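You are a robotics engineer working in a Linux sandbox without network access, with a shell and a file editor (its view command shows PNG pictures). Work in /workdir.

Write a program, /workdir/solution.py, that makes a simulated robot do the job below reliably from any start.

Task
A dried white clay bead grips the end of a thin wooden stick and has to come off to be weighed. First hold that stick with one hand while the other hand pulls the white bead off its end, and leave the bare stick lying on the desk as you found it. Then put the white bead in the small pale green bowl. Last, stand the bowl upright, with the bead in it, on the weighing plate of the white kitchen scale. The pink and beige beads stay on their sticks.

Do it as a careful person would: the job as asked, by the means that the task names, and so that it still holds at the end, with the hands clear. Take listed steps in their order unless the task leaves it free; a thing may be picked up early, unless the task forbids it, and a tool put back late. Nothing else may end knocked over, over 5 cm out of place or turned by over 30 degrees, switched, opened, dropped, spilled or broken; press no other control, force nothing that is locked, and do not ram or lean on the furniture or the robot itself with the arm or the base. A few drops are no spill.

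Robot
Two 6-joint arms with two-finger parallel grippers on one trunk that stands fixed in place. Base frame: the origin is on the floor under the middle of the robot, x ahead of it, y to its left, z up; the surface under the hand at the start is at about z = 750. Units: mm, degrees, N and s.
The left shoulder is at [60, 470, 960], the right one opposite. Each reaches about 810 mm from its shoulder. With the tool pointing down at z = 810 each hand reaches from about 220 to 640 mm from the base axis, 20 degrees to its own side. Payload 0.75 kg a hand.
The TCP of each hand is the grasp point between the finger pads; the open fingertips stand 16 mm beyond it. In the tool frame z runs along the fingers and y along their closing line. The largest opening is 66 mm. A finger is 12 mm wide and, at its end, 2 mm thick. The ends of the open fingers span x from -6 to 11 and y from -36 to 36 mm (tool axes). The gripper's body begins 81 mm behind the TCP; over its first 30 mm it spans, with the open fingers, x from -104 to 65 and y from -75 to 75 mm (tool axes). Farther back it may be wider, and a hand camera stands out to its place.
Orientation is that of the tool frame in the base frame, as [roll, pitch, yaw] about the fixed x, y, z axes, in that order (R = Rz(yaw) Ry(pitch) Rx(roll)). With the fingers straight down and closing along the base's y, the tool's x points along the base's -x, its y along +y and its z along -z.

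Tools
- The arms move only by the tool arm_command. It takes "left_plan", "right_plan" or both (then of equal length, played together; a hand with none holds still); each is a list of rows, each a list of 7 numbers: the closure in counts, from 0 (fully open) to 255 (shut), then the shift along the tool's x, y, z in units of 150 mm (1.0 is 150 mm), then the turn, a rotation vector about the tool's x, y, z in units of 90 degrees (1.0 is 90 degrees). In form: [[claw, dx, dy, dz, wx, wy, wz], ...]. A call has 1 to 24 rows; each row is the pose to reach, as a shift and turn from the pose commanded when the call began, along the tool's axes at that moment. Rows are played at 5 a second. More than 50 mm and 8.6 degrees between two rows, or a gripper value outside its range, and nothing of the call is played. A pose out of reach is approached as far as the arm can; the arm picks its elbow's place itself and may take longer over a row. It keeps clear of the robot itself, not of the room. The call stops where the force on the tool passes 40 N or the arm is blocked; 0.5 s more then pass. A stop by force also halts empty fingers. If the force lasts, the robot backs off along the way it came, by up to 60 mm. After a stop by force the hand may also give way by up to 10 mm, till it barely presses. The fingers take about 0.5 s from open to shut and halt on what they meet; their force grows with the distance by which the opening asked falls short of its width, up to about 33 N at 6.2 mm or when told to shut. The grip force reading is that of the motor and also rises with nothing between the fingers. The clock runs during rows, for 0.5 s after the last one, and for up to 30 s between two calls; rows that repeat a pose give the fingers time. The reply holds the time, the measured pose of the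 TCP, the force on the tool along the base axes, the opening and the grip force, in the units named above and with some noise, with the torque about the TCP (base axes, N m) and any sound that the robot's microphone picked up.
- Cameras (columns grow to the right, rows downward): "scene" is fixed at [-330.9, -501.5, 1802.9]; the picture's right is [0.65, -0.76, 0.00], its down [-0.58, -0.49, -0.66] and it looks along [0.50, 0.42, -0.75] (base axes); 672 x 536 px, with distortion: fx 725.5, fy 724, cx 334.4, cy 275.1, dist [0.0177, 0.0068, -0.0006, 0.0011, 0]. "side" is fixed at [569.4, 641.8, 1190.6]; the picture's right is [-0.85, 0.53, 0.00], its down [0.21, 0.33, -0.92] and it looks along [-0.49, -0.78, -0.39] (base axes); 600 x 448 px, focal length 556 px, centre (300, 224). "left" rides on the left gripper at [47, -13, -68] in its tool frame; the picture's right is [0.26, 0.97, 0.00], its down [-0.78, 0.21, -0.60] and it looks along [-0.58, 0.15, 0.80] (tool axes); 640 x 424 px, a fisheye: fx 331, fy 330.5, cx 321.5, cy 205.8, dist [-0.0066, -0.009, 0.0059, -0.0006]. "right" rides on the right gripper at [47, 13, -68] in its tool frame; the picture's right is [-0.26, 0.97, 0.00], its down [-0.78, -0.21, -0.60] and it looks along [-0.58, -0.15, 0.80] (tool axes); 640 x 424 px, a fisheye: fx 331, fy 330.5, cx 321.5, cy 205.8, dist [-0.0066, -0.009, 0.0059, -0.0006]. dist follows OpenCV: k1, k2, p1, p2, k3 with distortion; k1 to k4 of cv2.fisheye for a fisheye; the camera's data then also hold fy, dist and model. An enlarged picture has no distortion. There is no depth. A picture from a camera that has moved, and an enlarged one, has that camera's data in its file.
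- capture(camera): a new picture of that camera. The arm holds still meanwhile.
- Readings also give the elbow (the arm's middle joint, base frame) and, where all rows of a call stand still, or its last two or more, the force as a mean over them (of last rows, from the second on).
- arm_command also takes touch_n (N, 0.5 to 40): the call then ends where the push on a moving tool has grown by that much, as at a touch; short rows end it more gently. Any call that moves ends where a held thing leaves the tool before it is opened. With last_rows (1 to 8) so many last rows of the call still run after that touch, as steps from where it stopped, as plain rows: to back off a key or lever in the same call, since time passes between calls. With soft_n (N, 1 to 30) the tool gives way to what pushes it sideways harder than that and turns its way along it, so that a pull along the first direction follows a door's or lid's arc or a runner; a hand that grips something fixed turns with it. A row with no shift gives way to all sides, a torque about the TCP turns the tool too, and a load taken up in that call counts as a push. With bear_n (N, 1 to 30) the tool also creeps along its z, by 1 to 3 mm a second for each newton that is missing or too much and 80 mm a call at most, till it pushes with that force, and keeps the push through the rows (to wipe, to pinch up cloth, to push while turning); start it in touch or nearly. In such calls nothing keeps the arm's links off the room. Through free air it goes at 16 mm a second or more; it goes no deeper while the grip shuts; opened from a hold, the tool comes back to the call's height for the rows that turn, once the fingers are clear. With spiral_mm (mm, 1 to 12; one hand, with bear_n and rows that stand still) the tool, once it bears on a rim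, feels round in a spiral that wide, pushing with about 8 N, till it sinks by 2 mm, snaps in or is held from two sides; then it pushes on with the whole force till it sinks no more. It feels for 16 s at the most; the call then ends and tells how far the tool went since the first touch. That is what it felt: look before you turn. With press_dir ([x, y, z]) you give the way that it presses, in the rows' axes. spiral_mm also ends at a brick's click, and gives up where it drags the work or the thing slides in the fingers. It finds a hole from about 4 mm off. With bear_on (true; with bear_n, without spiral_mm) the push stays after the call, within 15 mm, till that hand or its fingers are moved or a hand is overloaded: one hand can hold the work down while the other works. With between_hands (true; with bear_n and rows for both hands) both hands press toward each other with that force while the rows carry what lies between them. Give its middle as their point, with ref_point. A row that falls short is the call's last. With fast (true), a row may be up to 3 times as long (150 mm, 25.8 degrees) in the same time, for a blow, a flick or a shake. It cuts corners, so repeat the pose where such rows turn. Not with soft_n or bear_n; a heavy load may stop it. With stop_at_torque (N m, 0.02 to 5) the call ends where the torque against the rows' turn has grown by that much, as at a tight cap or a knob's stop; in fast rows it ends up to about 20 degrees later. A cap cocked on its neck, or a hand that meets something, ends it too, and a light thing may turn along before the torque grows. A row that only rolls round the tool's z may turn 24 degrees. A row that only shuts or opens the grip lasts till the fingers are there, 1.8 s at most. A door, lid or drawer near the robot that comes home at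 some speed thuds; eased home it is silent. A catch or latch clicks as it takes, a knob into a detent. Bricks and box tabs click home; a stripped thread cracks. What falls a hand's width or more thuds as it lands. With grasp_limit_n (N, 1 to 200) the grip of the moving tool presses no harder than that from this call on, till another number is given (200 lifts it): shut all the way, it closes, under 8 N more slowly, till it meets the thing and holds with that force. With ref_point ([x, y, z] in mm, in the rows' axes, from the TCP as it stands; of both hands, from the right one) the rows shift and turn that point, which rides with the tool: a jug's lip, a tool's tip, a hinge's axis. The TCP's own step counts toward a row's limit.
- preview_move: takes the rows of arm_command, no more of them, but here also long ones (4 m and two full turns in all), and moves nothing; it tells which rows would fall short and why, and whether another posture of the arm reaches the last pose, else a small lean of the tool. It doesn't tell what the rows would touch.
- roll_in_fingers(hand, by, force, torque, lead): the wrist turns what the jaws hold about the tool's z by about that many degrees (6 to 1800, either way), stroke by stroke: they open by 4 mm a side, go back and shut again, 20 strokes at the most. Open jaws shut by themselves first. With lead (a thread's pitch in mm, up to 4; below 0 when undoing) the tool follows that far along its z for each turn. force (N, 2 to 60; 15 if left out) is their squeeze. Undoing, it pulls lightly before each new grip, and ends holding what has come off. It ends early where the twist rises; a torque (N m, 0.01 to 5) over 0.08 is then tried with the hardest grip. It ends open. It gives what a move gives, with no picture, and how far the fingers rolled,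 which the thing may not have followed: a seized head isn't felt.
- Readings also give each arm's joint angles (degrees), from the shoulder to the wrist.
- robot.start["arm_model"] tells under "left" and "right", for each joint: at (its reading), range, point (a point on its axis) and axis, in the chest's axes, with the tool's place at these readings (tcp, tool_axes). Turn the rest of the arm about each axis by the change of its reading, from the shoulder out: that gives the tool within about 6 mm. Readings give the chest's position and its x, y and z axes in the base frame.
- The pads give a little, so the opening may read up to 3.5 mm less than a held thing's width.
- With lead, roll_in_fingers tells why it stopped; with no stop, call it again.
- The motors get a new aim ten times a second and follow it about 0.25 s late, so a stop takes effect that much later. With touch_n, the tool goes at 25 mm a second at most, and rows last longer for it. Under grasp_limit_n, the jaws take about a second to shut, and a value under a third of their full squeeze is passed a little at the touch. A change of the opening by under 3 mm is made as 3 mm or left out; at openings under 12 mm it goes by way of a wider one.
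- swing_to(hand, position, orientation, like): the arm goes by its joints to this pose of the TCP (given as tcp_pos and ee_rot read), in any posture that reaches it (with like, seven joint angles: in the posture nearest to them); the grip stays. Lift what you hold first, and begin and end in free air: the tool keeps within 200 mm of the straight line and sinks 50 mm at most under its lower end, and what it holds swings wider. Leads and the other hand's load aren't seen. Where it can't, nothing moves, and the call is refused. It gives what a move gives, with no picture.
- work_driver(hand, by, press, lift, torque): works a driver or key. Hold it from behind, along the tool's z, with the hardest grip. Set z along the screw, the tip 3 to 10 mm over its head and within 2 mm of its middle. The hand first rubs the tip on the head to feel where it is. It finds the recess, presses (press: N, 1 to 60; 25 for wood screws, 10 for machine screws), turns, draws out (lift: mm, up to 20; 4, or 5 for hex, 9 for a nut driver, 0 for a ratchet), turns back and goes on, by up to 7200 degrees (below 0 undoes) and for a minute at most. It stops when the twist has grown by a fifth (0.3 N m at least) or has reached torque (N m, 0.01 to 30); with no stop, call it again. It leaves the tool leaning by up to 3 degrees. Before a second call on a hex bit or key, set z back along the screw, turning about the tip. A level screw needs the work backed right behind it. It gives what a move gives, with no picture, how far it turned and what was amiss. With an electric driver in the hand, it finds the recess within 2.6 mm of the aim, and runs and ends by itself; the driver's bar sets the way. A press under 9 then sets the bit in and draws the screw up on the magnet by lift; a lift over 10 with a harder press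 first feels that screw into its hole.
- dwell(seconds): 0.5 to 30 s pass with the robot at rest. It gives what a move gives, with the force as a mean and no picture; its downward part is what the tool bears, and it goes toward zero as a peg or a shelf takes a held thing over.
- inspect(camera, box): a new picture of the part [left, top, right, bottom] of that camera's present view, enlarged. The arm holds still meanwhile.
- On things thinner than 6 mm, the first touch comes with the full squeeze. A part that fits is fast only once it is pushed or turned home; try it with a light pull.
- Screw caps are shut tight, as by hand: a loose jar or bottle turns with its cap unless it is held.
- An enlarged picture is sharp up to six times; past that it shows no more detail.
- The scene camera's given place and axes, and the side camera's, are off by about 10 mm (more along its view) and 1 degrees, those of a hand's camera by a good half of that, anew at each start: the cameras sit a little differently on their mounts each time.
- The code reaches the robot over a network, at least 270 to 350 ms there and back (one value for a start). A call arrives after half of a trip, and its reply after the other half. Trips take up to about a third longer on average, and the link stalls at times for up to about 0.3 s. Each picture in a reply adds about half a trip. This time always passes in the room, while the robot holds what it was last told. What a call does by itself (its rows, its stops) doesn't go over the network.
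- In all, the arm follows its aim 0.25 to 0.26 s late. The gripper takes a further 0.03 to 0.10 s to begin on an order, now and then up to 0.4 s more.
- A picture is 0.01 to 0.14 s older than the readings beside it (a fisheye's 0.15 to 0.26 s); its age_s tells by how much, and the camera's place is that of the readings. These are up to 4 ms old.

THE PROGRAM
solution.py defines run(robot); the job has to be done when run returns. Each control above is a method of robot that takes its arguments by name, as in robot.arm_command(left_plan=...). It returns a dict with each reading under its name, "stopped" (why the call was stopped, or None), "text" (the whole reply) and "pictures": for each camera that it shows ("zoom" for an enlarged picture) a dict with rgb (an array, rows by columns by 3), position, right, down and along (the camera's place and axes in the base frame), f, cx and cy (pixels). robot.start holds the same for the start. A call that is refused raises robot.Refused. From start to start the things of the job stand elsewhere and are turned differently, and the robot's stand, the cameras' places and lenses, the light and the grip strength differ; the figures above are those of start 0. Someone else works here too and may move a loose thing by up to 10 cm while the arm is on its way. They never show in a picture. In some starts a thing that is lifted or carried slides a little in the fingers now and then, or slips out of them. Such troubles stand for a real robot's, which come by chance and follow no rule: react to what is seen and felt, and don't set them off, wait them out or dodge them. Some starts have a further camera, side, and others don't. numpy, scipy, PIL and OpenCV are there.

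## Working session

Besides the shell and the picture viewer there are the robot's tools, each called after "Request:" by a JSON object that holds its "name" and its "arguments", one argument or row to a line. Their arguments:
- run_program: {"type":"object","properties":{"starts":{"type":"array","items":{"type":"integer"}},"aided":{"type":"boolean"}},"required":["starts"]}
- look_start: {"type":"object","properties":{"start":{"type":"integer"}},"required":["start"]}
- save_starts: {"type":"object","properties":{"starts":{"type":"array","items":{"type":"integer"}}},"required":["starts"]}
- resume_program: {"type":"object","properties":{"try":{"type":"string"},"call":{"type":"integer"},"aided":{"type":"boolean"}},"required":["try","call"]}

Start 0 reads:
t: 0.0
left_tcp_pos: [352.5, 27.6, 967.6]
left_ee_rot: [179.3, -0.5, 179.9]
left_force: [0.4, -0.6, 0.5]
left_ft_torque: [-0.01, 0.02, 0.03]
left_gripper_width: 66.1
left_grasp_force: 0.1
left_joint angles: [56.5, 38.5, 0.0, 49.6, 0.1, 92.7, 56.4]
left_elbow: [189.0, 275.0, 1158.1]
right_tcp_pos: [447.7, -317.4, 992.0]
right_ee_rot: [-179.8, -0.6, -179.9]
right_force: [0.3, -0.2, 0.4]
right_ft_torque: [-0.03, 0.08, 0.01]
right_gripper_width: 66.1
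right_grasp_force: 0.0
right_joint angles: [21.5, 12.5, 0.0, 86.8, 0.1, 81.4, 21.3]
right_elbow: [174.1, -424.9, 1240.0]
chest position: [0.1, -0.1, 960.1]
chest axes: [[1.0, 0.0, 0.0], [0.0, 1.0, 0.0], [0.0, 0.0, 1.0]]
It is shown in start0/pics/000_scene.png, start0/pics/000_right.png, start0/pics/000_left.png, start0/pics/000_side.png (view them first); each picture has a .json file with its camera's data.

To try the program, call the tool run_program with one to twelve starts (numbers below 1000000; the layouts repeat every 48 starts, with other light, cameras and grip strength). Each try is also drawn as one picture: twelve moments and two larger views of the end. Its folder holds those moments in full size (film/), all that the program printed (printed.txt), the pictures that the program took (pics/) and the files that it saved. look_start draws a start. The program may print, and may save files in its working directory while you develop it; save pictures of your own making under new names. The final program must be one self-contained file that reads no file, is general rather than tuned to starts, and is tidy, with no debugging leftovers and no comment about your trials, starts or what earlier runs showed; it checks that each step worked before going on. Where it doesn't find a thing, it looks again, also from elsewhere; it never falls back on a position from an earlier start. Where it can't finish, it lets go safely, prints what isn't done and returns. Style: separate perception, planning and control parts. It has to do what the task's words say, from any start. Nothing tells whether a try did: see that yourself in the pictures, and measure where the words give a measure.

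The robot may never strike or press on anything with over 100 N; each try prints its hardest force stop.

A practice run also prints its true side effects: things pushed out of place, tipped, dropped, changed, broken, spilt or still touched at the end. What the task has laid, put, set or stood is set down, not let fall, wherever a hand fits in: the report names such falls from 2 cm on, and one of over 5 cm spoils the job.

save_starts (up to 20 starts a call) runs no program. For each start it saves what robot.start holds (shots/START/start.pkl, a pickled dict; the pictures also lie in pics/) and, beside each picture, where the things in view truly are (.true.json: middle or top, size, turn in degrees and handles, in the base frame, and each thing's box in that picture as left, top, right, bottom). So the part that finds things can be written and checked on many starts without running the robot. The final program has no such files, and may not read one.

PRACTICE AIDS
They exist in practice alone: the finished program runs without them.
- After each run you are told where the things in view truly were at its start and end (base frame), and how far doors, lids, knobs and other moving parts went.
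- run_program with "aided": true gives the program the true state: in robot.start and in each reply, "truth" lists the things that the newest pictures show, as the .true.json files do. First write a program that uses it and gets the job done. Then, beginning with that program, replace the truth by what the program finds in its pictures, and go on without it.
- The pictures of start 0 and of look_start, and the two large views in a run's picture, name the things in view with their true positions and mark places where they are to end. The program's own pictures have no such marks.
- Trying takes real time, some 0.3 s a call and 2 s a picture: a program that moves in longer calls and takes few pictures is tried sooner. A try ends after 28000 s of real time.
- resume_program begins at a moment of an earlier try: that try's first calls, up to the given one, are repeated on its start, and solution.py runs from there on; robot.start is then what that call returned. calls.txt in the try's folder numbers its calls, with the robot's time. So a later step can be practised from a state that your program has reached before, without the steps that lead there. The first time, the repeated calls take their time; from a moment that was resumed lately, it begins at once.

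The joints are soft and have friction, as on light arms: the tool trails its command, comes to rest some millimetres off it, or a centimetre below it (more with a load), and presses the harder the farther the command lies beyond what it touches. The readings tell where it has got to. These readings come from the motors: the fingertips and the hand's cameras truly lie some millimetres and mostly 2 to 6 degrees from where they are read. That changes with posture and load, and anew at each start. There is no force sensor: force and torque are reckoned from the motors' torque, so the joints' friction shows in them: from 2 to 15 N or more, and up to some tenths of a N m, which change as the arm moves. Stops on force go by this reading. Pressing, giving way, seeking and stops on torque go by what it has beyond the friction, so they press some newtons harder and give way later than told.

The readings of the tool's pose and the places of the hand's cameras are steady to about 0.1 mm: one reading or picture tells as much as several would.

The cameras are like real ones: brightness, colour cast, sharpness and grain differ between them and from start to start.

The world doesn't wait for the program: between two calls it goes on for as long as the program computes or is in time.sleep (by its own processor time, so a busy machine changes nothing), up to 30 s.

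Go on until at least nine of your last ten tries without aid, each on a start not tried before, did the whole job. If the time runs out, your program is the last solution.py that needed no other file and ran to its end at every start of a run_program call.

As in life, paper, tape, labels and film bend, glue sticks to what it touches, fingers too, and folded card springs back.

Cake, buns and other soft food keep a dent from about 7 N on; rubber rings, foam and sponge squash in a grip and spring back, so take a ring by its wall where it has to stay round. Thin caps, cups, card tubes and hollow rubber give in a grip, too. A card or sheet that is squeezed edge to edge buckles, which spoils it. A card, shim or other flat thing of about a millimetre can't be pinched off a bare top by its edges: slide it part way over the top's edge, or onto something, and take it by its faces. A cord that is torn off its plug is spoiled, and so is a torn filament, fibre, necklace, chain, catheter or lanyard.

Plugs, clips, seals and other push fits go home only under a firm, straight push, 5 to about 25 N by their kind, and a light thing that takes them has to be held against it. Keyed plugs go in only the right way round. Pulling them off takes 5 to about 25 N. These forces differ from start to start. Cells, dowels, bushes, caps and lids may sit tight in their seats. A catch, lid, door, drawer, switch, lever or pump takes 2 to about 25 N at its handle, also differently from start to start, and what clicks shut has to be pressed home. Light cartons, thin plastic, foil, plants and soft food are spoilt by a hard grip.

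```bash
cd /workdir; ls -laR . | head -50; for f in start0/pics/*.json; do echo $f; cat $f; echo; done; nproc; free -g; python3 -c "import sys,cv2,numpy,scipy;print(sys.version,cv2.__version__,numpy.__version__,scipy.__version__)"; pip list 2>/dev/null | head -60
```

```text
.:
total 16
drwxr-xr-x  4 agent agent 4096 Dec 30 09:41 .
drwxr-xr-x 22 root  root  4096 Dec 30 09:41 ..
drwxr-xr-x  2 agent agent 4096 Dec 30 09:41 pics
drwxr-xr-x  3 agent agent 4096 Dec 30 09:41 start0

./pics:
total 8
drwxr-xr-x 2 agent agent 4096 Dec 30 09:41 .
drwxr-xr-x 4 agent agent 4096 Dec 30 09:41 ..

./start0:
total 12
drwxr-xr-x 3 agent agent 4096 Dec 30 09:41 .
drwxr-xr-x 4 agent agent 4096 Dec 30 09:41 ..
drwxr-xr-x 2 agent agent 4096 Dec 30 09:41 pics

./start0/pics:
total 1776
drwxr-xr-x 2 agent agent   4096 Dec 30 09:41 .
drwxr-xr-x 3 agent agent   4096 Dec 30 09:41 ..
-rw-r--r-- 1 agent agent    270 Jan  1  1970 000_left.json
-rw-r--r-- 1 agent agent 360995 Jan  1  1970 000_left.png
-rw-r--r-- 1 agent agent    276 Jan  1  1970 000_right.json
-rw-r--r-- 1 agent agent 446605 Jan  1  1970 000_right.png
-rw-r--r-- 1 agent agent    275 Jan  1  1970 000_scene.json
-rw-r--r-- 1 agent agent 512237 Jan  1  1970 000_scene.png
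-rw-r--r-- 1 agent agent    194 Jan  1  1970 000_side.json
-rw-r--r-- 1 agent agent 461239 Jan  1  1970 000_side.png
start0/pics/000_left.json
{"position": [307.0, 14.1, 1035.6], "right": [-0.2549, 0.9669, 0.0125], "down": [0.7808, 0.1982, 0.5924], "along": [0.5703, 0.1609, -0.8055], "f": 331.0, "cx": 321.5, "cy": 205.8, "fy": 330.5, "dist": [-0.0066, -0.009, 0.0059, -0.0006], "model": "fisheye", "age_s": 0.2}
start0/pics/000_right.json
{"position": [400.6, -304.1, 1060.1], "right": [0.2534, 0.9674, -0.0071], "down": [0.7825, -0.2007, 0.5895], "along": [0.5688, -0.1549, -0.8078], "f": 331.0, "cx": 321.5, "cy": 205.8, "fy": 330.5, "dist": [-0.0066, -0.009, 0.0059, -0.0006], "model": "fisheye", "age_s": 0.204}
start0/pics/000_scene.json
{"position": [-330.9, -501.5, 1802.9], "right": [0.646, -0.7633, 0.0], "down": [-0.5751, -0.4867, -0.6575], "along": [0.5019, 0.4248, -0.7534], "f": 725.5, "cx": 334.4, "cy": 275.1, "fy": 724.0, "dist": [0.0177, 0.0068, -0.0006, 0.0011, 0], "model": "radial", "age_s": 0.048}
start0/pics/000_side.json
{"position": [569.4, 641.8, 1190.6], "right": [-0.8494, 0.5277, 0.0], "down": [0.2055, 0.3309, -0.921], "along": [-0.486, -0.7823, -0.3895], "f": 556.2, "cx": 300.0, "cy": 224.0, "age_s": 0.022}
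2
               total        used        free      shared  buff/cache   available
Mem:               3           0           3           0           0           3
Swap:              0           0           0
3.13.15 (main, Aug  5 2026, 12:25:43) [GCC 15.3.0] 4.12.0 2.3.5 1.16.1
```

View /workdir/start0/pics/000_scene.png

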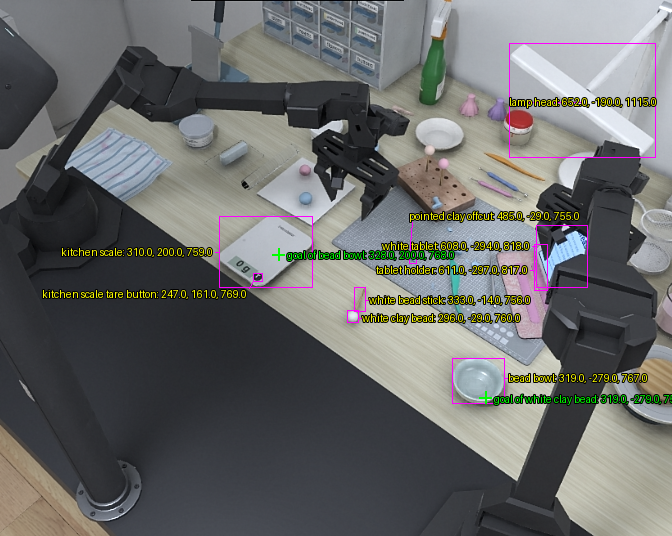

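View /workdir/start0/pics/000_right.png

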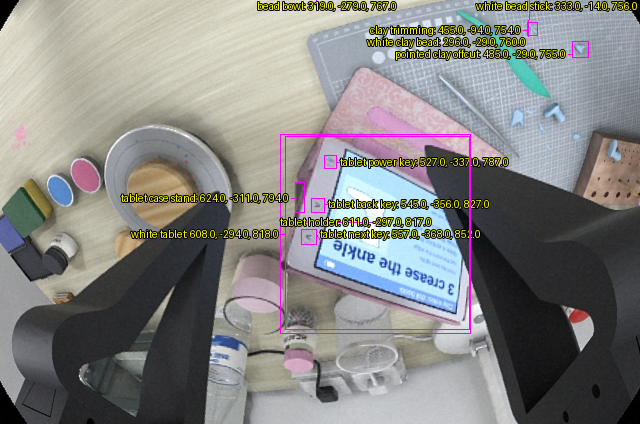

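View /workdir/start0/pics/000_left.png

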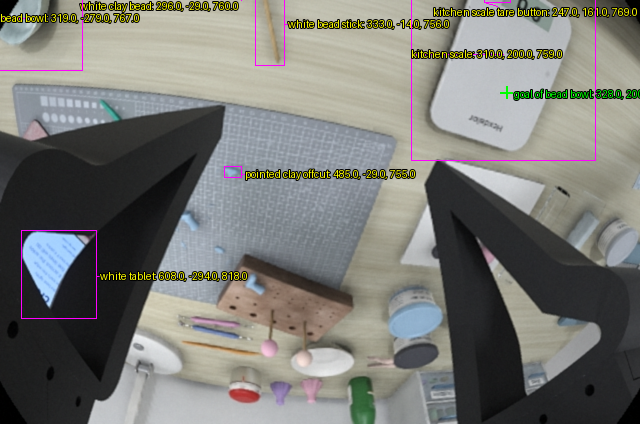

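View /workdir/start0/pics/000_side.png

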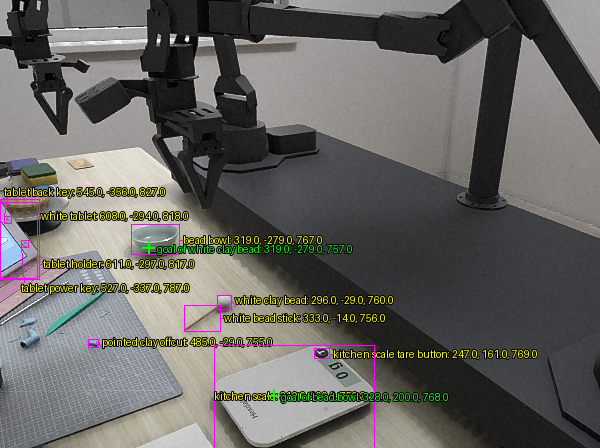

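Request:
{"name": "save_starts", "arguments": {
  "starts": [0,1,2,3,4,5,6,7,8,9,10,11,12,13,14,15,16,17,18,19]
}}

```text
shots/0: start.pkl, pics/000_scene.true.json, pics/000_right.true.json, pics/000_left.true.json, pics/000_side.true.json
shots/1: start.pkl, pics/000_scene.true.json, pics/000_right.true.json, pics/000_left.true.json, pics/000_side.true.json
shots/2: start.pkl, pics/000_scene.true.json, pics/000_right.true.json, pics/000_left.true.json, pics/000_side.true.json
shots/3: start.pkl, pics/000_scene.true.json, pics/000_right.true.json, pics/000_left.true.json, pics/000_side.true.json
shots/4: start.pkl, pics/000_scene.true.json, pics/000_right.true.json, pics/000_left.true.json, pics/000_side.true.json
shots/5: start.pkl, pics/000_scene.true.json, pics/000_right.true.json, pics/000_left.true.json, pics/000_side.true.json
shots/6: start.pkl, pics/000_scene.true.json, pics/000_right.true.json, pics/000_left.true.json, pics/000_side.true.json
shots/7: start.pkl, pics/000_scene.true.json, pics/000_right.true.json, pics/000_left.true.json, pics/000_side.true.json
shots/8: start.pkl, pics/000_scene.true.json, pics/000_right.true.json, pics/000_left.true.json, pics/000_side.true.json
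shots/9: start.pkl, pics/000_scene.true.json, pics/000_right.true.json, pics/000_left.true.json, pics/000_side.true.json
shots/10: start.pkl, pics/000_scene.true.json, pics/000_right.true.json, pics/000_left.true.json, pics/000_side.true.json
shots/11: start.pkl, pics/000_scene.true.json, pics/000_right.true.json, pics/000_left.true.json, pics/000_side.true.json
shots/12: start.pkl, pics/000_scene.true.json, pics/000_right.true.json, pics/000_left.true.json, pics/000_side.true.json
shots/13: start.pkl, pics/000_scene.true.json, pics/000_right.true.json, pics/000_left.true.json, pics/000_side.true.json
shots/14: start.pkl, pics/000_scene.true.json, pics/000_right.true.json, pics/000_left.true.json, pics/000_side.true.json
shots/15: start.pkl, pics/000_scene.true.json, pics/000_right.true.json, pics/000_left.true.json, pics/000_side.true.json
shots/16: start.pkl, pics/000_scene.true.json, pics/000_right.true.json, pics/000_left.true.json, pics/000_side.true.json
shots/17: start.pkl, pics/000_scene.true.json, pics/000_right.true.json, pics/000_left.true.json, pics/000_side.true.json
shots/18: start.pkl, pics/000_scene.true.json, pics/000_right.true.json, pics/000_left.true.json, pics/000_side.true.json
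shots/19: start.pkl, pics/000_scene.true.json, pics/000_right.true.json, pics/000_left.true.json, pics/000_side.true.json
```

```bash
cd /workdir; ls -R shots/0; for c in scene left; do cat shots/0/pics/000_$c.true.json; echo; done; python3 -c "
import pickle
s=pickle.load(open('shots/0/start.pkl','rb'))
for k,v in s.items():
    if k=='pictures':
        for c,p in v.items(): print(c,{a:(b if a!='rgb' else b.shape) for a,b in p.items()})
    else: print(k,repr(v))
"
```

```text
shots/0:
pics
start.pkl

shots/0/pics:
000_left.json
000_left.png
000_left.true.json
000_right.json
000_right.png
000_right.true.json
000_scene.json
000_scene.png
000_scene.true.json
000_side.json
000_side.png
000_side.true.json
{"time_s": 0.0, "things": [{"name": "white bead stick", "centre": [333.0, -14.0, 756.0], "size": [4.0, 4.0, 79.0], "yaw": -90.0, "tilt": 84, "foot_top_z": [749.0, 762.0], "box": [354, 287, 365, 311]}, {"name": "white clay bead", "centre": [296.0, -29.0, 760.0], "size": [21.0, 21.0, 23.0], "yaw": -90.0, "tilt": 84, "foot_top_z": [746.0, 774.0], "box": [347, 310, 358, 322]}, {"name": "bead bowl", "top": [319.0, -279.0, 757.0], "size": [41.0, 41.0], "yaw": 56.0}, {"name": "bead bowl", "centre": [319.0, -279.0, 767.0], "size": [84.0, 82.0, 33.0], "yaw": 56.0, "tilt": 0, "foot_top_z": [750.0, 783.0], "box": [452, 358, 504, 403]}, {"name": "kitchen scale pan", "top": [328.0, 200.0, 768.0], "size": [96.0, 80.0], "yaw": -90.0}, {"name": "tablet next key", "centre": [557.0, -368.0, 852.0], "handles": [[556.0, -367.0, 853.0]], "moves": "slides", "axis": [0.58, -0.61, -0.54], "now": -0.0, "shut_open": [0.0, 1.0]}, {"name": "tablet back key", "centre": [545.0, -356.0, 827.0], "handles": [[545.0, -355.0, 828.0]], "moves": "slides", "axis": [0.58, -0.61, -0.54], "now": -0.0, "shut_open":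 [0.0, 1.0]}, {"name": "tablet power key", "centre": [527.0, -337.0, 787.0], "handles": [[527.0, -336.0, 787.0]], "moves": "slides", "axis": [0.58, -0.61, -0.54], "now": -0.0, "shut_open": [0.0, 1.0]}, {"name": "white tablet", "centre": [608.0, -294.0, 818.0], "size": [200.0, 135.0, 7.0], "yaw": -136.0, "tilt": 57, "foot_top_z": [760.0, 877.0], "box": [536, 225, 587, 287]}, {"name": "tablet holder", "centre": [611.0, -297.0, 817.0], "moves": "turns", "axis": [-0.72, -0.69, 0.0], "pivot": [620.0, -306.0, 832.0], "now": 0.1, "shut_open": [0.0, -45.0], "box": [534, 244, 547, 290]}, {"name": "pointed clay offcut", "centre": [485.0, -29.0, 755.0], "corners": [[491.0, -28.0, 754.0], [485.0, -21.0, 756.0], [481.0, -30.0, 755.0], [483.0, -35.0, 755.0]], "top_z": 758.0, "box": [409, 256, 416, 263]}, {"name": "kitchen scale tare button", "centre": [247.0, 161.0, 769.0], "handles": [[247.0, 161.0, 771.0]], "moves": "slides", "axis": [0.0, 0.0, -1.0], "now": -0.0, "shut_open": [0.0, 2.0], "box": [253, 273, 262, 281]}, {"name": "tablet case stand", "centre": [624.0, -311.0, 794.0], "moves": "turns", "axis": [-0.72, -0.69, 0.0], "pivot": [628.0, -315.0, 756.0], "now": 0.0, "shut_open": [0.0, -40.0]}, {"name": "clay trimming", "centre": [455.0, -94.0, 754.0], "size": [10.0, 14.0, 1.0], "yaw": -90.0, "tilt": 0, "foot_top_z": [753.0, 754.0]}, {"name": "kitchen scale", "centre": [310.0, 200.0, 759.0], "size": [120.0, 160.0, 18.0], "yaw": -90.0, "tilt": 0, "foot_top_z": [750.0, 768.0], "box": [219, 216, 312, 287]}, {"name": "lamp head", "centre": [652.0, -190.0, 1115.0], "handles": [[653.0, -287.0, 1089.0]], "moves": "turns", "axis": [1.0, 0.0, 0.0], "pivot": [653.0, -190.0, 1115.0], "now": 15.0, "shut_open": [0.0, 30.0], "box": [509, 43, 655, 157]}]}
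{"time_s": 0.0, "things": [{"name": "white bead stick", "centre": [333.0, -14.0, 756.0], "size": [4.0, 4.0, 79.0], "yaw": -90.0, "tilt": 84, "foot_top_z": [749.0, 762.0], "box": [255, -14, 284, 65]}, {"name": "white clay bead", "centre": [296.0, -29.0, 760.0], "size": [21.0, 21.0, 23.0], "yaw": -90.0, "tilt": 84, "foot_top_z": [746.0, 774.0], "box": [245, -39, 276, -10]}, {"name": "bead bowl", "top": [319.0, -279.0, 757.0], "size": [41.0, 41.0], "yaw": 56.0}, {"name": "bead bowl", "centre": [319.0, -279.0, 767.0], "size": [84.0, 82.0, 33.0], "yaw": 56.0, "tilt": 0, "foot_top_z": [750.0, 783.0], "box": [-32, -71, 82, 70]}, {"name": "kitchen scale pan", "top": [328.0, 200.0, 768.0], "size": [96.0, 80.0], "yaw": -90.0}, {"name": "tablet next key", "centre": [557.0, -368.0, 852.0], "handles": [[556.0, -367.0, 853.0]], "moves": "slides", "axis": [0.58, -0.61, -0.54], "now": -0.0, "shut_open": [0.0, 1.0]}, {"name": "tablet back key", "centre": [545.0, -356.0, 827.0], "handles": [[545.0, -355.0, 828.0]], "moves": "slides", "axis": [0.58, -0.61, -0.54], "now": -0.0, "shut_open": [0.0, 1.0]}, {"name": "tablet power key", "centre": [527.0, -337.0, 787.0], "handles": [[527.0, -336.0, 787.0]], "moves": "slides", "axis": [0.58, -0.61, -0.54], "now": -0.0, "shut_open": [0.0, 1.0]}, {"name": "white tablet", "centre": [608.0, -294.0, 818.0], "size": [200.0, 135.0, 7.0], "yaw": -136.0, "tilt": 57, "foot_top_z": [760.0, 877.0], "box": [21, 230, 96, 318]}, {"name": "tablet holder", "centre": [611.0, -297.0, 817.0], "moves": "turns", "axis": [-0.72, -0.69, 0.0], "pivot": [620.0, -306.0, 832.0], "now": 0.1, "shut_open": [0.0, -45.0]}, {"name": "pointed clay offcut", "centre": [485.0, -29.0, 755.0], "corners": [[491.0, -28.0, 754.0], [485.0, -21.0, 756.0], [481.0, -30.0, 755.0], [483.0, -35.0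, 755.0]], "top_z": 758.0, "box": [224, 166, 241, 177]}, {"name": "kitchen scale tare button", "centre": [247.0, 161.0, 769.0], "handles": [[247.0, 161.0, 771.0]], "moves": "slides", "axis": [0.0, 0.0, -1.0], "now": -0.0, "shut_open": [0.0, 2.0], "box": [484, -24, 510, 2]}, {"name": "tablet case stand", "centre": [624.0, -311.0, 794.0], "moves": "turns", "axis": [-0.72, -0.69, 0.0], "pivot": [628.0, -315.0, 756.0], "now": 0.0, "shut_open": [0.0, -40.0]}, {"name": "clay trimming", "centre": [455.0, -94.0, 754.0], "size": [10.0, 14.0, 1.0], "yaw": -90.0, "tilt": 0, "foot_top_z": [753.0, 754.0]}, {"name": "kitchen scale", "centre": [310.0, 200.0, 759.0], "size": [120.0, 160.0, 18.0], "yaw": -90.0, "tilt": 0, "foot_top_z": [750.0, 768.0], "box": [411, -46, 595, 160]}, {"name": "lamp head", "centre": [652.0, -190.0, 1115.0], "handles": [[653.0, -287.0, 1089.0]], "moves": "turns", "axis": [1.0, 0.0, 0.0], "pivot": [653.0, -190.0, 1115.0], "now": 15.0, "shut_open": [0.0, 30.0]}]}
stopped None
text 't: 0.0\nleft_tcp_pos: [352.5, 27.6, 967.6]\nleft_ee_rot: [179.3, -0.5, 179.9]\nleft_force: [0.4, -0.6, 0.5]\nleft_ft_torque: [-0.01, 0.02, 0.03]\nleft_gripper_width: 66.1\nleft_grasp_force: 0.1\nleft_joint angles: [56.5, 38.5, 0.0, 49.6, 0.1, 92.7, 56.4]\nleft_elbow: [189.0, 275.0, 1158.1]\nright_tcp_pos: [447.7, -317.4, 992.0]\nright_ee_rot: [-179.8, -0.6, -179.9]\nright_force: [0.3, -0.2, 0.4]\nright_ft_torque: [-0.03, 0.08, 0.01]\nright_gripper_width: 66.1\nright_grasp_force: 0.0\nright_joint angles: [21.5, 12.5, 0.0, 86.8, 0.1, 81.4, 21.3]\nright_elbow: [174.1, -424.9, 1240.0]\nchest position: [0.1, -0.1, 960.1]\nchest axes: [[1.0, 0.0, 0.0], [0.0, 1.0, 0.0], [0.0, 0.0, 1.0]]'
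t 0.0
left_tcp_pos [352.5, 27.6, 967.6]
left_ee_rot [179.3, -0.5, 179.9]
left_force [0.4, -0.6, 0.5]
left_ft_torque [-0.01, 0.02, 0.03]
left_gripper_width 66.1
left_grasp_force 0.1
left_joint angles [56.5, 38.5, 0.0, 49.6, 0.1, 92.7, 56.4]
left_elbow [189.0, 275.0, 1158.1]
right_tcp_pos [447.7, -317.4, 992.0]
right_ee_rot [-179.8, -0.6, -179.9]
right_force [0.3, -0.2, 0.4]
right_ft_torque [-0.03, 0.08, 0.01]
right_gripper_width 66.1
right_grasp_force 0.0
right_joint angles [21.5, 12.5, 0.0, 86.8, 0.1, 81.4, 21.3]
right_elbow [174.1, -424.9, 1240.0]
chest position [0.1, -0.1, 960.1]
chest axes [[1.0, 0.0, 0.0], [0.0, 1.0, 0.0], [0.0, 0.0, 1.0]]
scene {'position': array([-330.9, -501.5, 1802.9]), 'right': array([ 0.646 , -0.7633,  0.    ]), 'down': array([-0.5751, -0.4867, -0.6575]), 'along': array([ 0.5019,  0.4248, -0.7534]), 'f': 725.5, 'cx': 334.4, 'cy': 275.1, 'fy': 724.0, 'dist': array([ 0.0177,  0.0068, -0.0006,  0.0011,  0.    ]), 'model': 'radial', 'age_s': 0.048, 'rgb': (536, 672, 3)}
right {'position': array([ 400.6, -304.1, 1060.1]), 'right': array([ 0.2534,  0.9674, -0.0071]), 'down': array([ 0.7825, -0.2007,  0.5895]), 'along': array([ 0.5688, -0.1549, -0.8078]), 'f': 331.0, 'cx': 321.5, 'cy': 205.8, 'fy': 330.5, 'dist': array([-0.0066, -0.009 ,  0.0059, -0.0006]), 'model': 'fisheye', 'age_s': 0.204, 'rgb': (424, 640, 3)}
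left {'position': array([ 307. ,   14.1, 1035.6]), 'right': array([-0.2549,  0.9669,  0.0125]), 'down': array([0.7808, 0.1982, 0.5924]), 'along': array([ 0.5703,  0.1609, -0.8055]), 'f': 331.0, 'cx': 321.5, 'cy': 205.8, 'fy': 330.5, 'dist': array([-0.0066, -0.009 ,  0.0059, -0.0006]), 'model': 'fisheye', 'age_s': 0.2, 'rgb': (424, 640, 3)}
side {'position': array([ 569.4,  641.8, 1190.6]), 'right': array([-0.8494,  0.5277,  0.    ]), 'down': array([ 0.2055,  0.3309, -0.921 ]), 'along': array([-0.486 , -0.7823, -0.3895]), 'f': 556.2, 'cx': 300.0, 'cy': 224.0, 'age_s': 0.022, 'rgb': (448, 600, 3)}
arm_model {'left': {'at': [56.52, 38.55, 0.0, 49.6, 0.08, 92.72, 56.41], 'range': [[-175.0, 175.0], [-104.0, 70.0], [0.0, 0.0], [2.0, 178.0], [-175.0, 175.0], [-105.0, 126.0], [-175.0, 175.0]], 'point': [[60.0, 470.0, -48.0], [60.0, 470.0, 0.0], [60.0, 470.0, 0.0], [188.8, 275.2, 197.5], [299.1, 108.5, 204.0], [354.3, 25.2, 207.2], [353.3, 26.4, 102.5]], 'axis': [[0.0, 0.0, -1.0], [0.834, 0.5517, 0.0], [0.0, 0.0, 0.0], [0.834, 0.5517, 0.0], [-0.5514, 0.8336, -0.0323], [0.8341, 0.5517, -0.0014], [0.0095, -0.0118, 0.9999]], 'slides': [False, False, False, False, False, False, False], 'tcp': [352.4, 27.5, 7.5], 'tool_axes': [[-1.0, 0.0011, 0.0087], [0.0012, 0.9999, 0.0118], [-0.0087, 0.0118, -0.9999]]}, 'right': {'at': [21.47, 12.47, 0.0, 86.82, 0.07, 81.4, 21.28], 'range': [[-175.0, 175.0], [-104.0, 70.0], [0.0, 0.0], [2.0, 178.0], [-175.0, 175.0], [-105.0, 126.0], [-175.0, 175.0]], 'point': [[60.0, -470.0, -48.0], [60.0, -470.0, 0.0], [60.0, -470.0, 0.0], [174.4, -425.0, 280.1], [358.1, -352.8, 247.8], [449.9, -316.6, 231.6], [448.7, -317.0, 126.9]], 'axis': [[0.0, 0.0, 1.0], [-0.366, 0.9306, 0.0], [0.0, 0.0, 0.0], [-0.366, 0.9306, 0.0], [0.9184, 0.3612, -0.1614], [-0.3658, 0.9307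, 0.0012], [-0.0115, -0.0033, -0.9999]], 'slides': [False, False, False, False, False, False, False], 'tcp': [447.7, -317.3, 31.9], 'tool_axes': [[-0.9999, -0.0023, 0.0107], [-0.0024, 1.0, -0.0033], [-0.0107, -0.0033, -0.9999]]}}
```

Request:
{"name": "save_starts", "arguments": {
  "starts": [20,21,22,23,24,25,26,27,28,29,30,31,32,33,34,35,36,37,38,39]
}}

```text
shots/20: start.pkl, pics/000_scene.true.json, pics/000_right.true.json, pics/000_left.true.json, pics/000_side.true.json
shots/21: start.pkl, pics/000_scene.true.json, pics/000_right.true.json, pics/000_left.true.json, pics/000_side.true.json
shots/22: start.pkl, pics/000_scene.true.json, pics/000_right.true.json, pics/000_left.true.json, pics/000_side.true.json
shots/23: start.pkl, pics/000_scene.true.json, pics/000_right.true.json, pics/000_left.true.json, pics/000_side.true.json
shots/24: start.pkl, pics/000_scene.true.json, pics/000_right.true.json, pics/000_left.true.json, pics/000_side.true.json
shots/25: start.pkl, pics/000_scene.true.json, pics/000_right.true.json, pics/000_left.true.json, pics/000_side.true.json
shots/26: start.pkl, pics/000_scene.true.json, pics/000_right.true.json, pics/000_left.true.json, pics/000_side.true.json
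shots/27: start.pkl, pics/000_scene.true.json, pics/000_right.true.json, pics/000_left.true.json, pics/000_side.true.json
shots/28: start.pkl, pics/000_scene.true.json, pics/000_right.true.json, pics/000_left.true.json, pics/000_side.true.json
shots/29: start.pkl, pics/000_scene.true.json, pics/000_right.true.json, pics/000_left.true.json, pics/000_side.true.json
shots/30: start.pkl, pics/000_scene.true.json, pics/000_right.true.json, pics/000_left.true.json, pics/000_side.true.json
shots/31: start.pkl, pics/000_scene.true.json, pics/000_right.true.json, pics/000_left.true.json, pics/000_side.true.json
shots/32: start.pkl, pics/000_scene.true.json, pics/000_right.true.json, pics/000_left.true.json, pics/000_side.true.json
shots/33: start.pkl, pics/000_scene.true.json, pics/000_right.true.json, pics/000_left.true.json, pics/000_side.true.json
shots/34: start.pkl, pics/000_scene.true.json, pics/000_right.true.json, pics/000_left.true.json, pics/000_side.true.json
shots/35: start.pkl, pics/000_scene.true.json, pics/000_right.true.json, pics/000_left.true.json, pics/000_side.true.json
shots/36: start.pkl, pics/000_scene.true.json, pics/000_right.true.json, pics/000_left.true.json, pics/000_side.true.json
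shots/37: start.pkl, pics/000_scene.true.json, pics/000_right.true.json, pics/000_left.true.json, pics/000_side.true.json
shots/38: start.pkl, pics/000_scene.true.json, pics/000_right.true.json, pics/000_left.true.json, pics/000_side.true.json
shots/39: start.pkl, pics/000_scene.true.json, pics/000_right.true.json, pics/000_left.true.json, pics/000_side.true.json
```

Request:
{"name": "save_starts", "arguments": {
  "starts": [40,41,42,43,44,45,46,47]
}}

```text
shots/40: start.pkl, pics/000_scene.true.json, pics/000_right.true.json, pics/000_left.true.json, pics/000_side.true.json
shots/41: start.pkl, pics/000_scene.true.json, pics/000_right.true.json, pics/000_left.true.json, pics/000_side.true.json
shots/42: start.pkl, pics/000_scene.true.json, pics/000_right.true.json, pics/000_left.true.json, pics/000_side.true.json
shots/43: start.pkl, pics/000_scene.true.json, pics/000_right.true.json, pics/000_left.true.json, pics/000_side.true.json
shots/44: start.pkl, pics/000_scene.true.json, pics/000_right.true.json, pics/000_left.true.json, pics/000_side.true.json
shots/45: start.pkl, pics/000_scene.true.json, pics/000_right.true.json, pics/000_left.true.json, pics/000_side.true.json
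shots/46: start.pkl, pics/000_scene.true.json, pics/000_right.true.json, pics/000_left.true.json, pics/000_side.true.json
shots/47: start.pkl, pics/000_scene.true.json, pics/000_right.true.json, pics/000_left.true.json, pics/000_side.true.json
```

```bash
cd /workdir; cat > summ.py <<'E'
import pickle,json,glob,numpy as np,os
for i in range(48):
    if not os.path.exists(f'shots/{i}/start.pkl'): continue
    s=pickle.load(open(f'shots/{i}/start.pkl','rb'))
    T={}
    for f in glob.glob(f'shots/{i}/pics/*.true.json'):
        for t in json.load(open(f))['things']:
            if 'centre' in t: T[t['name']]=t
            else: T[t['name']+'_top']=t
    st,b,bo,sc=[T.get(n) for n in('white bead stick','white clay bead','bead bowl','kitchen scale')]
    d=np.array(st['centre'])-b['centre']
    f=lambda v:' '.join('%4d'%x for x in v)
    print('%2d'%i,'st',f(st['centre']),f(st['size']),'ang%5.0f'%np.degrees(np.arctan2(d[1],d[0])),'d%3.0f'%np.linalg.norm(d),'bead',f(b['centre']),f(b['size']),'| bowl',f(bo['centre']),f(bo['size']),'| sc',f(sc['centre']),f(sc['size']),sc['yaw'],'side' in s['pictures'])
E
python3 summ.py
```

```text
 0 st  333  -14  756    4    4   79 ang   22 d 40 bead  296  -29  760   21   21   23 | bowl  319 -279  767   84   82   33 | sc  310  200  759  120  160   18 -90.0 True
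 1 st  333   36  756    4    4   79 ang   22 d 40 bead  296   21  760   21   21   23 | bowl  227 -106  767   84   82   33 | sc  310  250  759  120  160   18 -90.0 True
 2 st  333  -14  756    4    4   79 ang   22 d 40 bead  296  -29  760   21   21   23 | bowl  238 -203  767   84   82   33 | sc  310  200  759  120  160   18 -90.0 TrueTraceback (most recent call last):
  File "/workdir/summ.py", line 13, in <module>
    print('%2d'%i,'st',f(st['centre']),f(st['size']),'ang%5.0f'%np.degrees(np.arctan2(d[1],d[0])),'d%3.0f'%np.linalg.norm(d),'bead',f(b['centre']),f(b['size']),'| bowl',f(bo['centre']),f(bo['size']),'| sc',f(sc['centre']),f(sc['size']),sc['yaw'],'side' in s['pictures'])
                                                                                                                                                                                                                ~~^^^^^^^^^^
TypeError: 'NoneType' object is not subscriptable
```

```bash
cd /workdir; cat > summ.py <<'E'
import pickle,json,glob,numpy as np,os
for i in range(48):
    if not os.path.exists(f'shots/{i}/start.pkl'): continue
    s=pickle.load(open(f'shots/{i}/start.pkl','rb'))
    T={}
    for f in glob.glob(f'shots/{i}/pics/*.true.json'):
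        for t in json.load(open(f))['things']:
            if 'centre' in t: T[t['name']]=t
            else: T[t['name']+'_top']=t
    st,b,bo,sc=[T.get(n) for n in('white bead stick','white clay bead','bead bowl','kitchen scale')]
    f=lambda v:' '.join('%4d'%x for x in v)
    o='%2d'%i
    if st and b:
        d=np.array(st['centre'])-b['centre']
        o+=' st '+f(st['centre'])+f(st['size'])+' ang%5.0f'%np.degrees(np.arctan2(d[1],d[0]))+' d%3.0f'%np.linalg.norm(d)+' bead '+f(b['centre'])+f(b['size'])
    else: o+=str((st,b))
    if bo: o+=' | bowl '+f(bo['centre'])+f(bo['size'])
    if sc: o+=' | sc '+f(sc['centre'])+f(sc['size'])+' %s'%sc['yaw']
    else: o+=str(list(T))
    print(o,'side' in s['pictures'], s['left_tcp_pos'],s['right_tcp_pos'],s['chest position'])
E
python3 summ.py
```

```text
 0 st  333  -14  756   4    4   79 ang   22 d 40 bead  296  -29  760  21   21   23 | bowl  319 -279  767  84   82   33 | sc  310  200  759 120  160   18 -90.0 True [352.5, 27.6, 967.6] [447.7, -317.4, 992.0] [0.1, -0.1, 960.1]
 1 st  333   36  756   4    4   79 ang   22 d 40 bead  296   21  760  21   21   23 | bowl  227 -106  767  84   82   33 | sc  310  250  759 120  160   18 -90.0 True [314.7, 162.0, 1046.3] [275.8, -90.1, 1053.9] [-0.1, -0.0, 960.0]
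 2 st  333  -14  756   4    4   79 ang   22 d 40 bead  296  -29  760  21   21   23 | bowl  238 -203  767  84   82   33 | sc  310  200  759 120  160   18 -90.0 True [284.7, 55.1, 1062.7] [382.6, -267.0, 1036.5] [0.2, 0.0, 960.0]
 3 st  333   36  756   4    4   79 ang   22 d 40 bead  296   21  760  21   21   23 | bowl  240 -196  767  84   82   33['white bead stick', 'white clay bead', 'bead bowl_top', 'bead bowl', 'kitchen scale pan_top', 'green modelling tool', 'clay trimming', 'tablet back key', 'steel detail rod', 'tablet next key', 'tablet power key', 'white tablet', 'big clay offcut', 'tablet holder', 'kitchen scale tare button'] True [330.6, 126.7, 1022.9] [389.4, -151.6, 969.0] [0.1, 0.1, 960.0]
 4 st  333   36  756   4    4   79 ang   22 d 40 bead  296   21  760  21   21   23 | bowl  320  -66  767  84   82   33 | sc  310  250  759 120  160   18 -90.0 True [306.8, 178.0, 1082.7] [345.7, -75.8, 1017.0] [0.1, 0.1, 959.9]
 5 st  333   86  756   4    4   79 ang   22 d 40 bead  296   71  760  21   21   23 | bowl  267 -171  767  84   82   33 | sc  310  300  759 120  160   18 -90.0 True [315.9, 161.3, 1066.6] [276.6, -86.5, 969.0] [-0.2, 0.2, 960.0]
 6 st  333   36  756   4    4   79 ang   22 d 40 bead  296   21  760  21   21   23 | bowl  347 -248  767  84   82   33 | sc  310  250  759 120  160   18 -90.0 True [332.9, 121.8, 1008.4] [416.1, -253.3, 991.4] [0.1, 0.1, 960.2]
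 7 st  333  -14  756   4    4   79 ang   22 d 40 bead  296  -29  760  21   21   23 | bowl  241 -247  767  84   82   33 | sc  310  200  759 120  160   18 -90.0 True [281.0, 72.2, 1054.9] [383.3, -301.0, 1062.0] [0.1, -0.2, 960.0]
 8 st  333   86  756   4    4   79 ang   22 d 40 bead  296   71  760  21   21   23 | bowl  327 -205  767  84   82   33 | sc  310  300  759 120  160   18 -90.0 True [377.3, 181.4, 1000.5] [389.5, -151.4, 968.4] [-0.1, 0.1, 960.0]
 9 st  483  -14  756   4    4   79 ang   22 d 40 bead  446  -29  760  21   21   23 | bowl  379 -151  767  84   82   33 | sc  460  200  759 120  160   18 -90.0 True [280.4, 75.7, 1076.2] [262.8, -121.6, 1078.6] [0.1, 0.0, 959.9]
10 st  333   36  756   4    4   79 ang   22 d 40 bead  296   21  760  21   21   23 | bowl  269  -88  767  84   82   33 | sc  310  250  759 120  160   18 -90.0 True [376.9, 181.9, 1007.9] [397.9, -128.7, 968.3] [-0.0, -0.1, 960.0]
11 st  383   36  756   4    4   79 ang   22 d 40 bead  346   21  760  21   21   23 | bowl  337  -66  767  84   82   33 | sc  360  250  759 120  160   18 -90.0 True [391.1, 253.2, 1048.5] [344.0, -84.6, 996.9] [0.1, 0.1, 960.1]
12 st  333   86  756   4    4   79 ang   22 d 40 bead  296   71  760  21   21   23 | bowl  277 -229  767  84   82   33 | sc  310  300  759 120  160   18 -90.0 True [423.6, 205.5, 969.0] [263.9, -120.9, 1074.8] [-0.1, 0.1, 960.3]
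13 st  383   36  756   4    4   79 ang   22 d 40 bead  346   21  760  21   21   23 | bowl  272 -209  767  84   82   33 | sc  360  250  759 120  160   18 -90.0 True [272.0, 102.8, 1084.1] [329.5, -129.8, 1005.7] [0.0, -0.1, 960.0]
14 st  333   86  756   4    4   79 ang   22 d 40 bead  296   71  760  21   21   23 | bowl  223  -90  767  84   82   33 | sc  310  300  759 120  160   18 -90.0 True [338.8, 245.1, 1044.3] [395.4, -469.9, 1036.9] [-0.0, -0.1, 960.0]
15 st  383  -14  756   4    4   79 ang   22 d 40 bead  346  -29  760  21   21   23 | bowl  277 -138  767  84   82   33 | sc  360  200  759 120  160   18 -90.0 True [341.2, 94.9, 1000.6] [359.9, -213.2, 1019.1] [0.0, 0.1, 959.9]
16 st  333  -14  756   4    4   79 ang   22 d 40 bead  296  -29  760  21   21   23 | bowl  284 -237  767  84   82   33 | sc  310  200  759 120  160   18 -90.0 True [342.9, 90.4, 1041.2] [309.1, -173.5, 1072.0] [0.0, -0.1, 960.0]
17 st  333  -14  756   4    4   79 ang   22 d 40 bead  296  -29  760  21   21   23 | bowl  303 -165  767  84   82   33 | sc  310  200  759 120  160   18 -90.0 True [336.4, 111.8, 993.3] [321.0, -150.0, 1066.1] [-0.1, 0.2, 959.9]
18 st  333  -14  756   4    4   79 ang   22 d 40 bead  296  -29  760  21   21   23 | bowl  347 -276  767  84   82   33 | sc  310  200  759 120  160   18 -90.0 True [348.8, 59.9, 1023.6] [431.8, -319.0, 1009.9] [-0.1, -0.1, 959.9]
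19 st  333  -14  756   4    4   79 ang   22 d 40 bead  296  -29  760  21   21   23 | bowl  289 -134  767  84   82   33 | sc  310  200  759 120  160   18 -90.0 True [398.6, 124.5, 967.7] [328.3, -133.8, 1040.8] [0.1, -0.1, 960.2]
20 st  333   36  756   4    4   79 ang   22 d 40 bead  296   21  760  21   21   23 | bowl  279 -173  767  84   82   33 | sc  310  250  759 120  160   18 -90.0 True [374.7, 185.2, 1010.9] [327.0, -135.9, 1007.9] [-0.2, 0.1, 960.0]
21 st  383  -14  756   4    4   79 ang   22 d 40 bead  346  -29  760  21   21   23 | bowl  312 -111  767  84   82   33 | sc  360  200  759 120  160   18 -90.0 True [380.6, 173.5, 996.2] [262.2, -124.4, 1086.9] [-0.2, 0.2, 960.0]
22 st  383   36  756   4    4   79 ang   22 d 40 bead  346   21  760  21   21   23 | bowl  267 -114  767  84   82   33 | sc  360  250  759 120  160   18 -90.0 True [313.0, 166.5, 1067.2] [339.5, -100.0, 1007.8] [-0.2, 0.1, 959.9]
23 st  333   36  756   4    4   79 ang   22 d 40 bead  296   21  760  21   21   23 | bowl  305  -63  767  84   82   33 | sc  310  250  759 120  160   18 -90.0 True [313.4, 164.7, 1077.0] [279.0, -78.2, 1063.7] [0.1, 0.2, 959.9]
24 st  333  -14  756   4    4   79 ang   22 d 40 bead  296  -29  760  21   21   23 | bowl  300 -179  767  84   82   33 | sc  310  200  759 120  160   18 -90.0 True [337.3, 107.2, 1007.6] [457.3, -324.5, 989.7] [0.0, 0.1, 960.0]
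25 st  333   36  756   4    4   79 ang   22 d 40 bead  296   21  760  21   21   23 | bowl  260 -267  767  84   82   33 | sc  310  250  759 120  160   18 -90.0 True [333.2, 118.9, 994.0] [343.7, -239.5, 1081.3] [0.1, 0.1, 959.9]
26 st  333   36  756   4    4   79 ang   22 d 40 bead  296   21  760  21   21   23 | bowl  305 -281  767  84   82   33 | sc  310  250  759 120  160   18 -90.0 True [345.5, 77.0, 968.3] [365.7, -248.5, 1001.5] [0.1, -0.0, 960.2]
27 st  383   86  756   4    4   79 ang   22 d 40 bead  346   71  760  21   21   23 | bowl  311  -70  767  84   82   33 | sc  360  300  759 120  160   18 -90.0 True [345.3, 278.2, 1053.5] [345.7, -75.1, 1015.1] [0.1, 0.0, 960.1]
28 st  383   36  756   4    4   79 ang   22 d 40 bead  346   21  760  21   21   23 | bowl  303 -257  767  84   82   33 | sc  360  250  759 120  160   18 -90.0 True [344.7, 81.9, 1018.8] [401.7, -243.3, 998.7] [0.0, 0.0, 960.0]
29 st  333   36  756   4    4   79 ang   22 d 40 bead  296   21  760  21   21   23 | bowl  282 -220  767  84   82   33['white bead stick', 'white clay bead', 'bead bowl_top', 'bead bowl', 'kitchen scale pan_top', 'tablet next key', 'tablet back key', 'tablet power key', 'white tablet', 'tablet holder', 'lamp head', 'large display base', 'tablet case stand', 'turntable plate', 'pink tablet case', 'kitchen scale tare button'] True [336.5, 108.5, 1035.5] [428.8, -270.2, 999.7] [-0.1, -0.0, 960.1]
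30 st  333   36  756   4    4   79 ang   22 d 40 bead  296   21  760  21   21   23 | bowl  293 -260  767  84   82   33 | sc  310  250  759 120  160   18 -90.0 True [344.1, 84.6, 968.1] [339.3, -244.2, 1099.7] [-0.0, 0.2, 960.0]
31 st  333   36  756   4    4   79 ang   22 d 40 bead  296   21  760  21   21   23 | bowl  243 -158  767  84   82   33 | sc  310  250  759 120  160   18 -90.0 True [264.0, 121.0, 1092.2] [318.9, -154.0, 1043.5] [0.1, -0.0, 960.2]
32 st  333   36  756   4    4   79 ang   22 d 40 bead  296   21  760  21   21   23 | bowl  241 -150  767  84   82   33 | sc  310  250  759 120  160   18 -90.0 True [321.4, 149.1, 1054.7] [275.1, -91.1, 1069.4] [-0.2, 0.2, 960.0]
33 st  333   86  756   4    4   79 ang   22 d 40 bead  296   71  760  21   21   23 | bowl  327 -229  767  84   82   33 | sc  310  300  759 120  160   18 -90.0 True [370.3, 194.8, 1005.6] [374.5, -185.5, 997.2] [-0.1, -0.1, 960.1]
34 st  333   36  756   4    4   79 ang   22 d 40 bead  296   21  760  21   21   23 | bowl  329 -282  767  84   82   33 | sc  310  250  759 120  160   18 -90.0 True [344.0, 83.0, 967.6] [314.3, -163.3, 1072.2] [0.0, 0.1, 960.0]
35 st  333   36  756   4    4   79 ang   22 d 40 bead  296   21  760  21   21   23 | bowl  311 -152  767  84   82   33 | sc  310  250  759 120  160   18 -90.0 True [330.9, 127.9, 1037.3] [375.3, -185.7, 1022.0] [0.1, 0.0, 960.1]
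36 st  333   36  756   4    4   79 ang   22 d 40 bead  296   21  760  21   21   23 | bowl  317 -182  767  84   82   33 | sc  310  250  759 120  160   18 -90.0 True [326.1, 138.4, 1046.7] [317.3, -157.3, 1026.7] [-0.0, 0.0, 960.1]
37 st  383   36  756   4    4   79 ang   22 d 40 bead  346   21  760  21   21   23 | bowl  306 -261  767  84   82   33 | sc  360  250  759 120  160   18 -90.0 True [344.0, 83.3, 967.8] [430.5, -245.6, 999.2] [-0.2, 0.0, 959.9]
38 st  333   86  756   4    4   79 ang   22 d 40 bead  296   71  760  21   21   23 | bowl  244 -178  767  84   82   33 | sc  310  300  759 120  160   18 -90.0 True [387.6, 157.0, 968.4] [333.8, -117.9, 1032.6] [-0.0, -0.1, 960.0]
39 st  333   86  756   4    4   79 ang   22 d 40 bead  296   71  760  21   21   23 | bowl  223  -22  767  84   82   33 | sc  310  300  759 120  160   18 -90.0 True [358.3, 272.5, 1029.7] [395.7, -469.7, 1025.8] [0.0, 0.1, 959.8]
40 st  333   86  756   4    4   79 ang   22 d 40 bead  296   71  760  21   21   23 | bowl  295 -239  767  84   82   33 | sc  310  300  759 120  160   18 -90.0 True [325.3, 139.8, 1032.3] [314.2, -163.2, 1091.7] [-0.1, 0.0, 960.0]
41 st  333  -14  756   4    4   79 ang   22 d 40 bead  296  -29  760  21   21   23 | bowl  327 -189  767  84   82   33 | sc  310  200  759 120  160   18 -90.0 True [282.4, 66.3, 1056.0] [346.3, -234.4, 1044.0] [0.1, 0.1, 960.1]
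42 st  333  -14  756   4    4   79 ang   22 d 40 bead  296  -29  760  21   21   23 | bowl  286 -152  767  84   82   33 | sc  310  200  759 120  160   18 -90.0 True [333.4, 119.7, 997.4] [350.6, -228.3, 1032.5] [-0.0, -0.0, 959.8]
43 st  333   36  756   4    4   79 ang   22 d 40 bead  296   21  760  21   21   23 | bowl  363 -216  767  84   82   33 | sc  310  250  759 120  160   18 -90.0 True [327.1, 135.6, 994.6] [358.2, -214.5, 990.7] [-0.1, 0.1, 960.0]
44 st  333   36  756   4    4   79 ang   22 d 40 bead  296   21  760  21   21   23 | bowl  272 -239  767  84   82   33['white bead stick', 'white clay bead', 'bead bowl_top', 'bead bowl', 'kitchen scale pan_top', 'tablet next key', 'tablet back key', 'tablet power key', 'green modelling tool', 'steel detail rod', 'clay trimming', 'white tablet', 'tablet holder', 'lamp head', 'pink tablet case', 'big clay offcut'] True [284.8, 55.5, 1049.0] [375.4, -183.0, 991.0] [-0.1, -0.2, 960.0]
45 st  333  -14  756   4    4   79 ang   22 d 40 bead  296  -29  760  21   21   23 | bowl  327 -240  767  84   82   33 | sc  310  200  759 120  160   18 -90.0 True [279.1, 81.5, 1067.3] [341.1, -241.8, 1012.1] [0.0, 0.1, 960.1]
46 st  333  -14  756   4    4   79 ang   22 d 40 bead  296  -29  760  21   21   23 | bowl  350 -344  767  84   82   33['white bead stick', 'white clay bead', 'bead bowl_top', 'bead bowl', 'kitchen scale pan_top', 'tablet next key', 'tablet back key', 'tablet power key', 'large display base', 'turntable plate', 'white tablet', 'tablet holder', 'modelling turntable', 'tablet case stand', 'kitchen scale tare button', 'pointed clay offcut'] True [352.6, 33.2, 1013.5] [439.5, -389.5, 1009.0] [-0.4, -0.2, 960.1]
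47 st  333  -14  756   4    4   79 ang   22 d 40 bead  296  -29  760  21   21   23 | bowl  243 -285  767  84   82   33 | sc  310  200  759 120  160   18 -90.0 True [283.4, 61.8, 1046.4] [369.6, -331.5, 1056.0] [0.1, 0.2, 960.1]
```

```bash
cd /workdir; cat > mont.py <<'E'
import sys,pickle,numpy as np,cv2
def mont(ims,cols,scale=1):
    h=max(i.shape[0] for i in ims); w=max(i.shape[1] for i in ims)
    rows=(len(ims)+cols-1)//cols
    M=np.zeros((rows*h,cols*w,3),np.uint8)
    for k,i in enumerate(ims):
        M[k//cols*h:k//cols*h+i.shape[0],k%cols*w:k%cols*w+i.shape[1]]=i
    return cv2.resize(M,None,fx=scale,fy=scale,interpolation=cv2.INTER_AREA if scale<1 else cv2.INTER_CUBIC)
if __name__=='__main__':
    cam=sys.argv[1]; ids=list(map(int,sys.argv[2].split(',')))
    ims=[]
    for i in ids:
        s=pickle.load(open(f'shots/{i}/start.pkl','rb'))
        im=s['pictures'][cam]['rgb'][:,:,::-1].copy()
        cv2.putText(im,str(i),(5,25),0,0.9,(0,0,255),2)
        ims.append(im)
    cv2.imwrite('/tmp/m.png',mont(ims,3))
E
python3 mont.py scene 0,1,3,9,14,27,29,39,46
```

```text
(no output)
```

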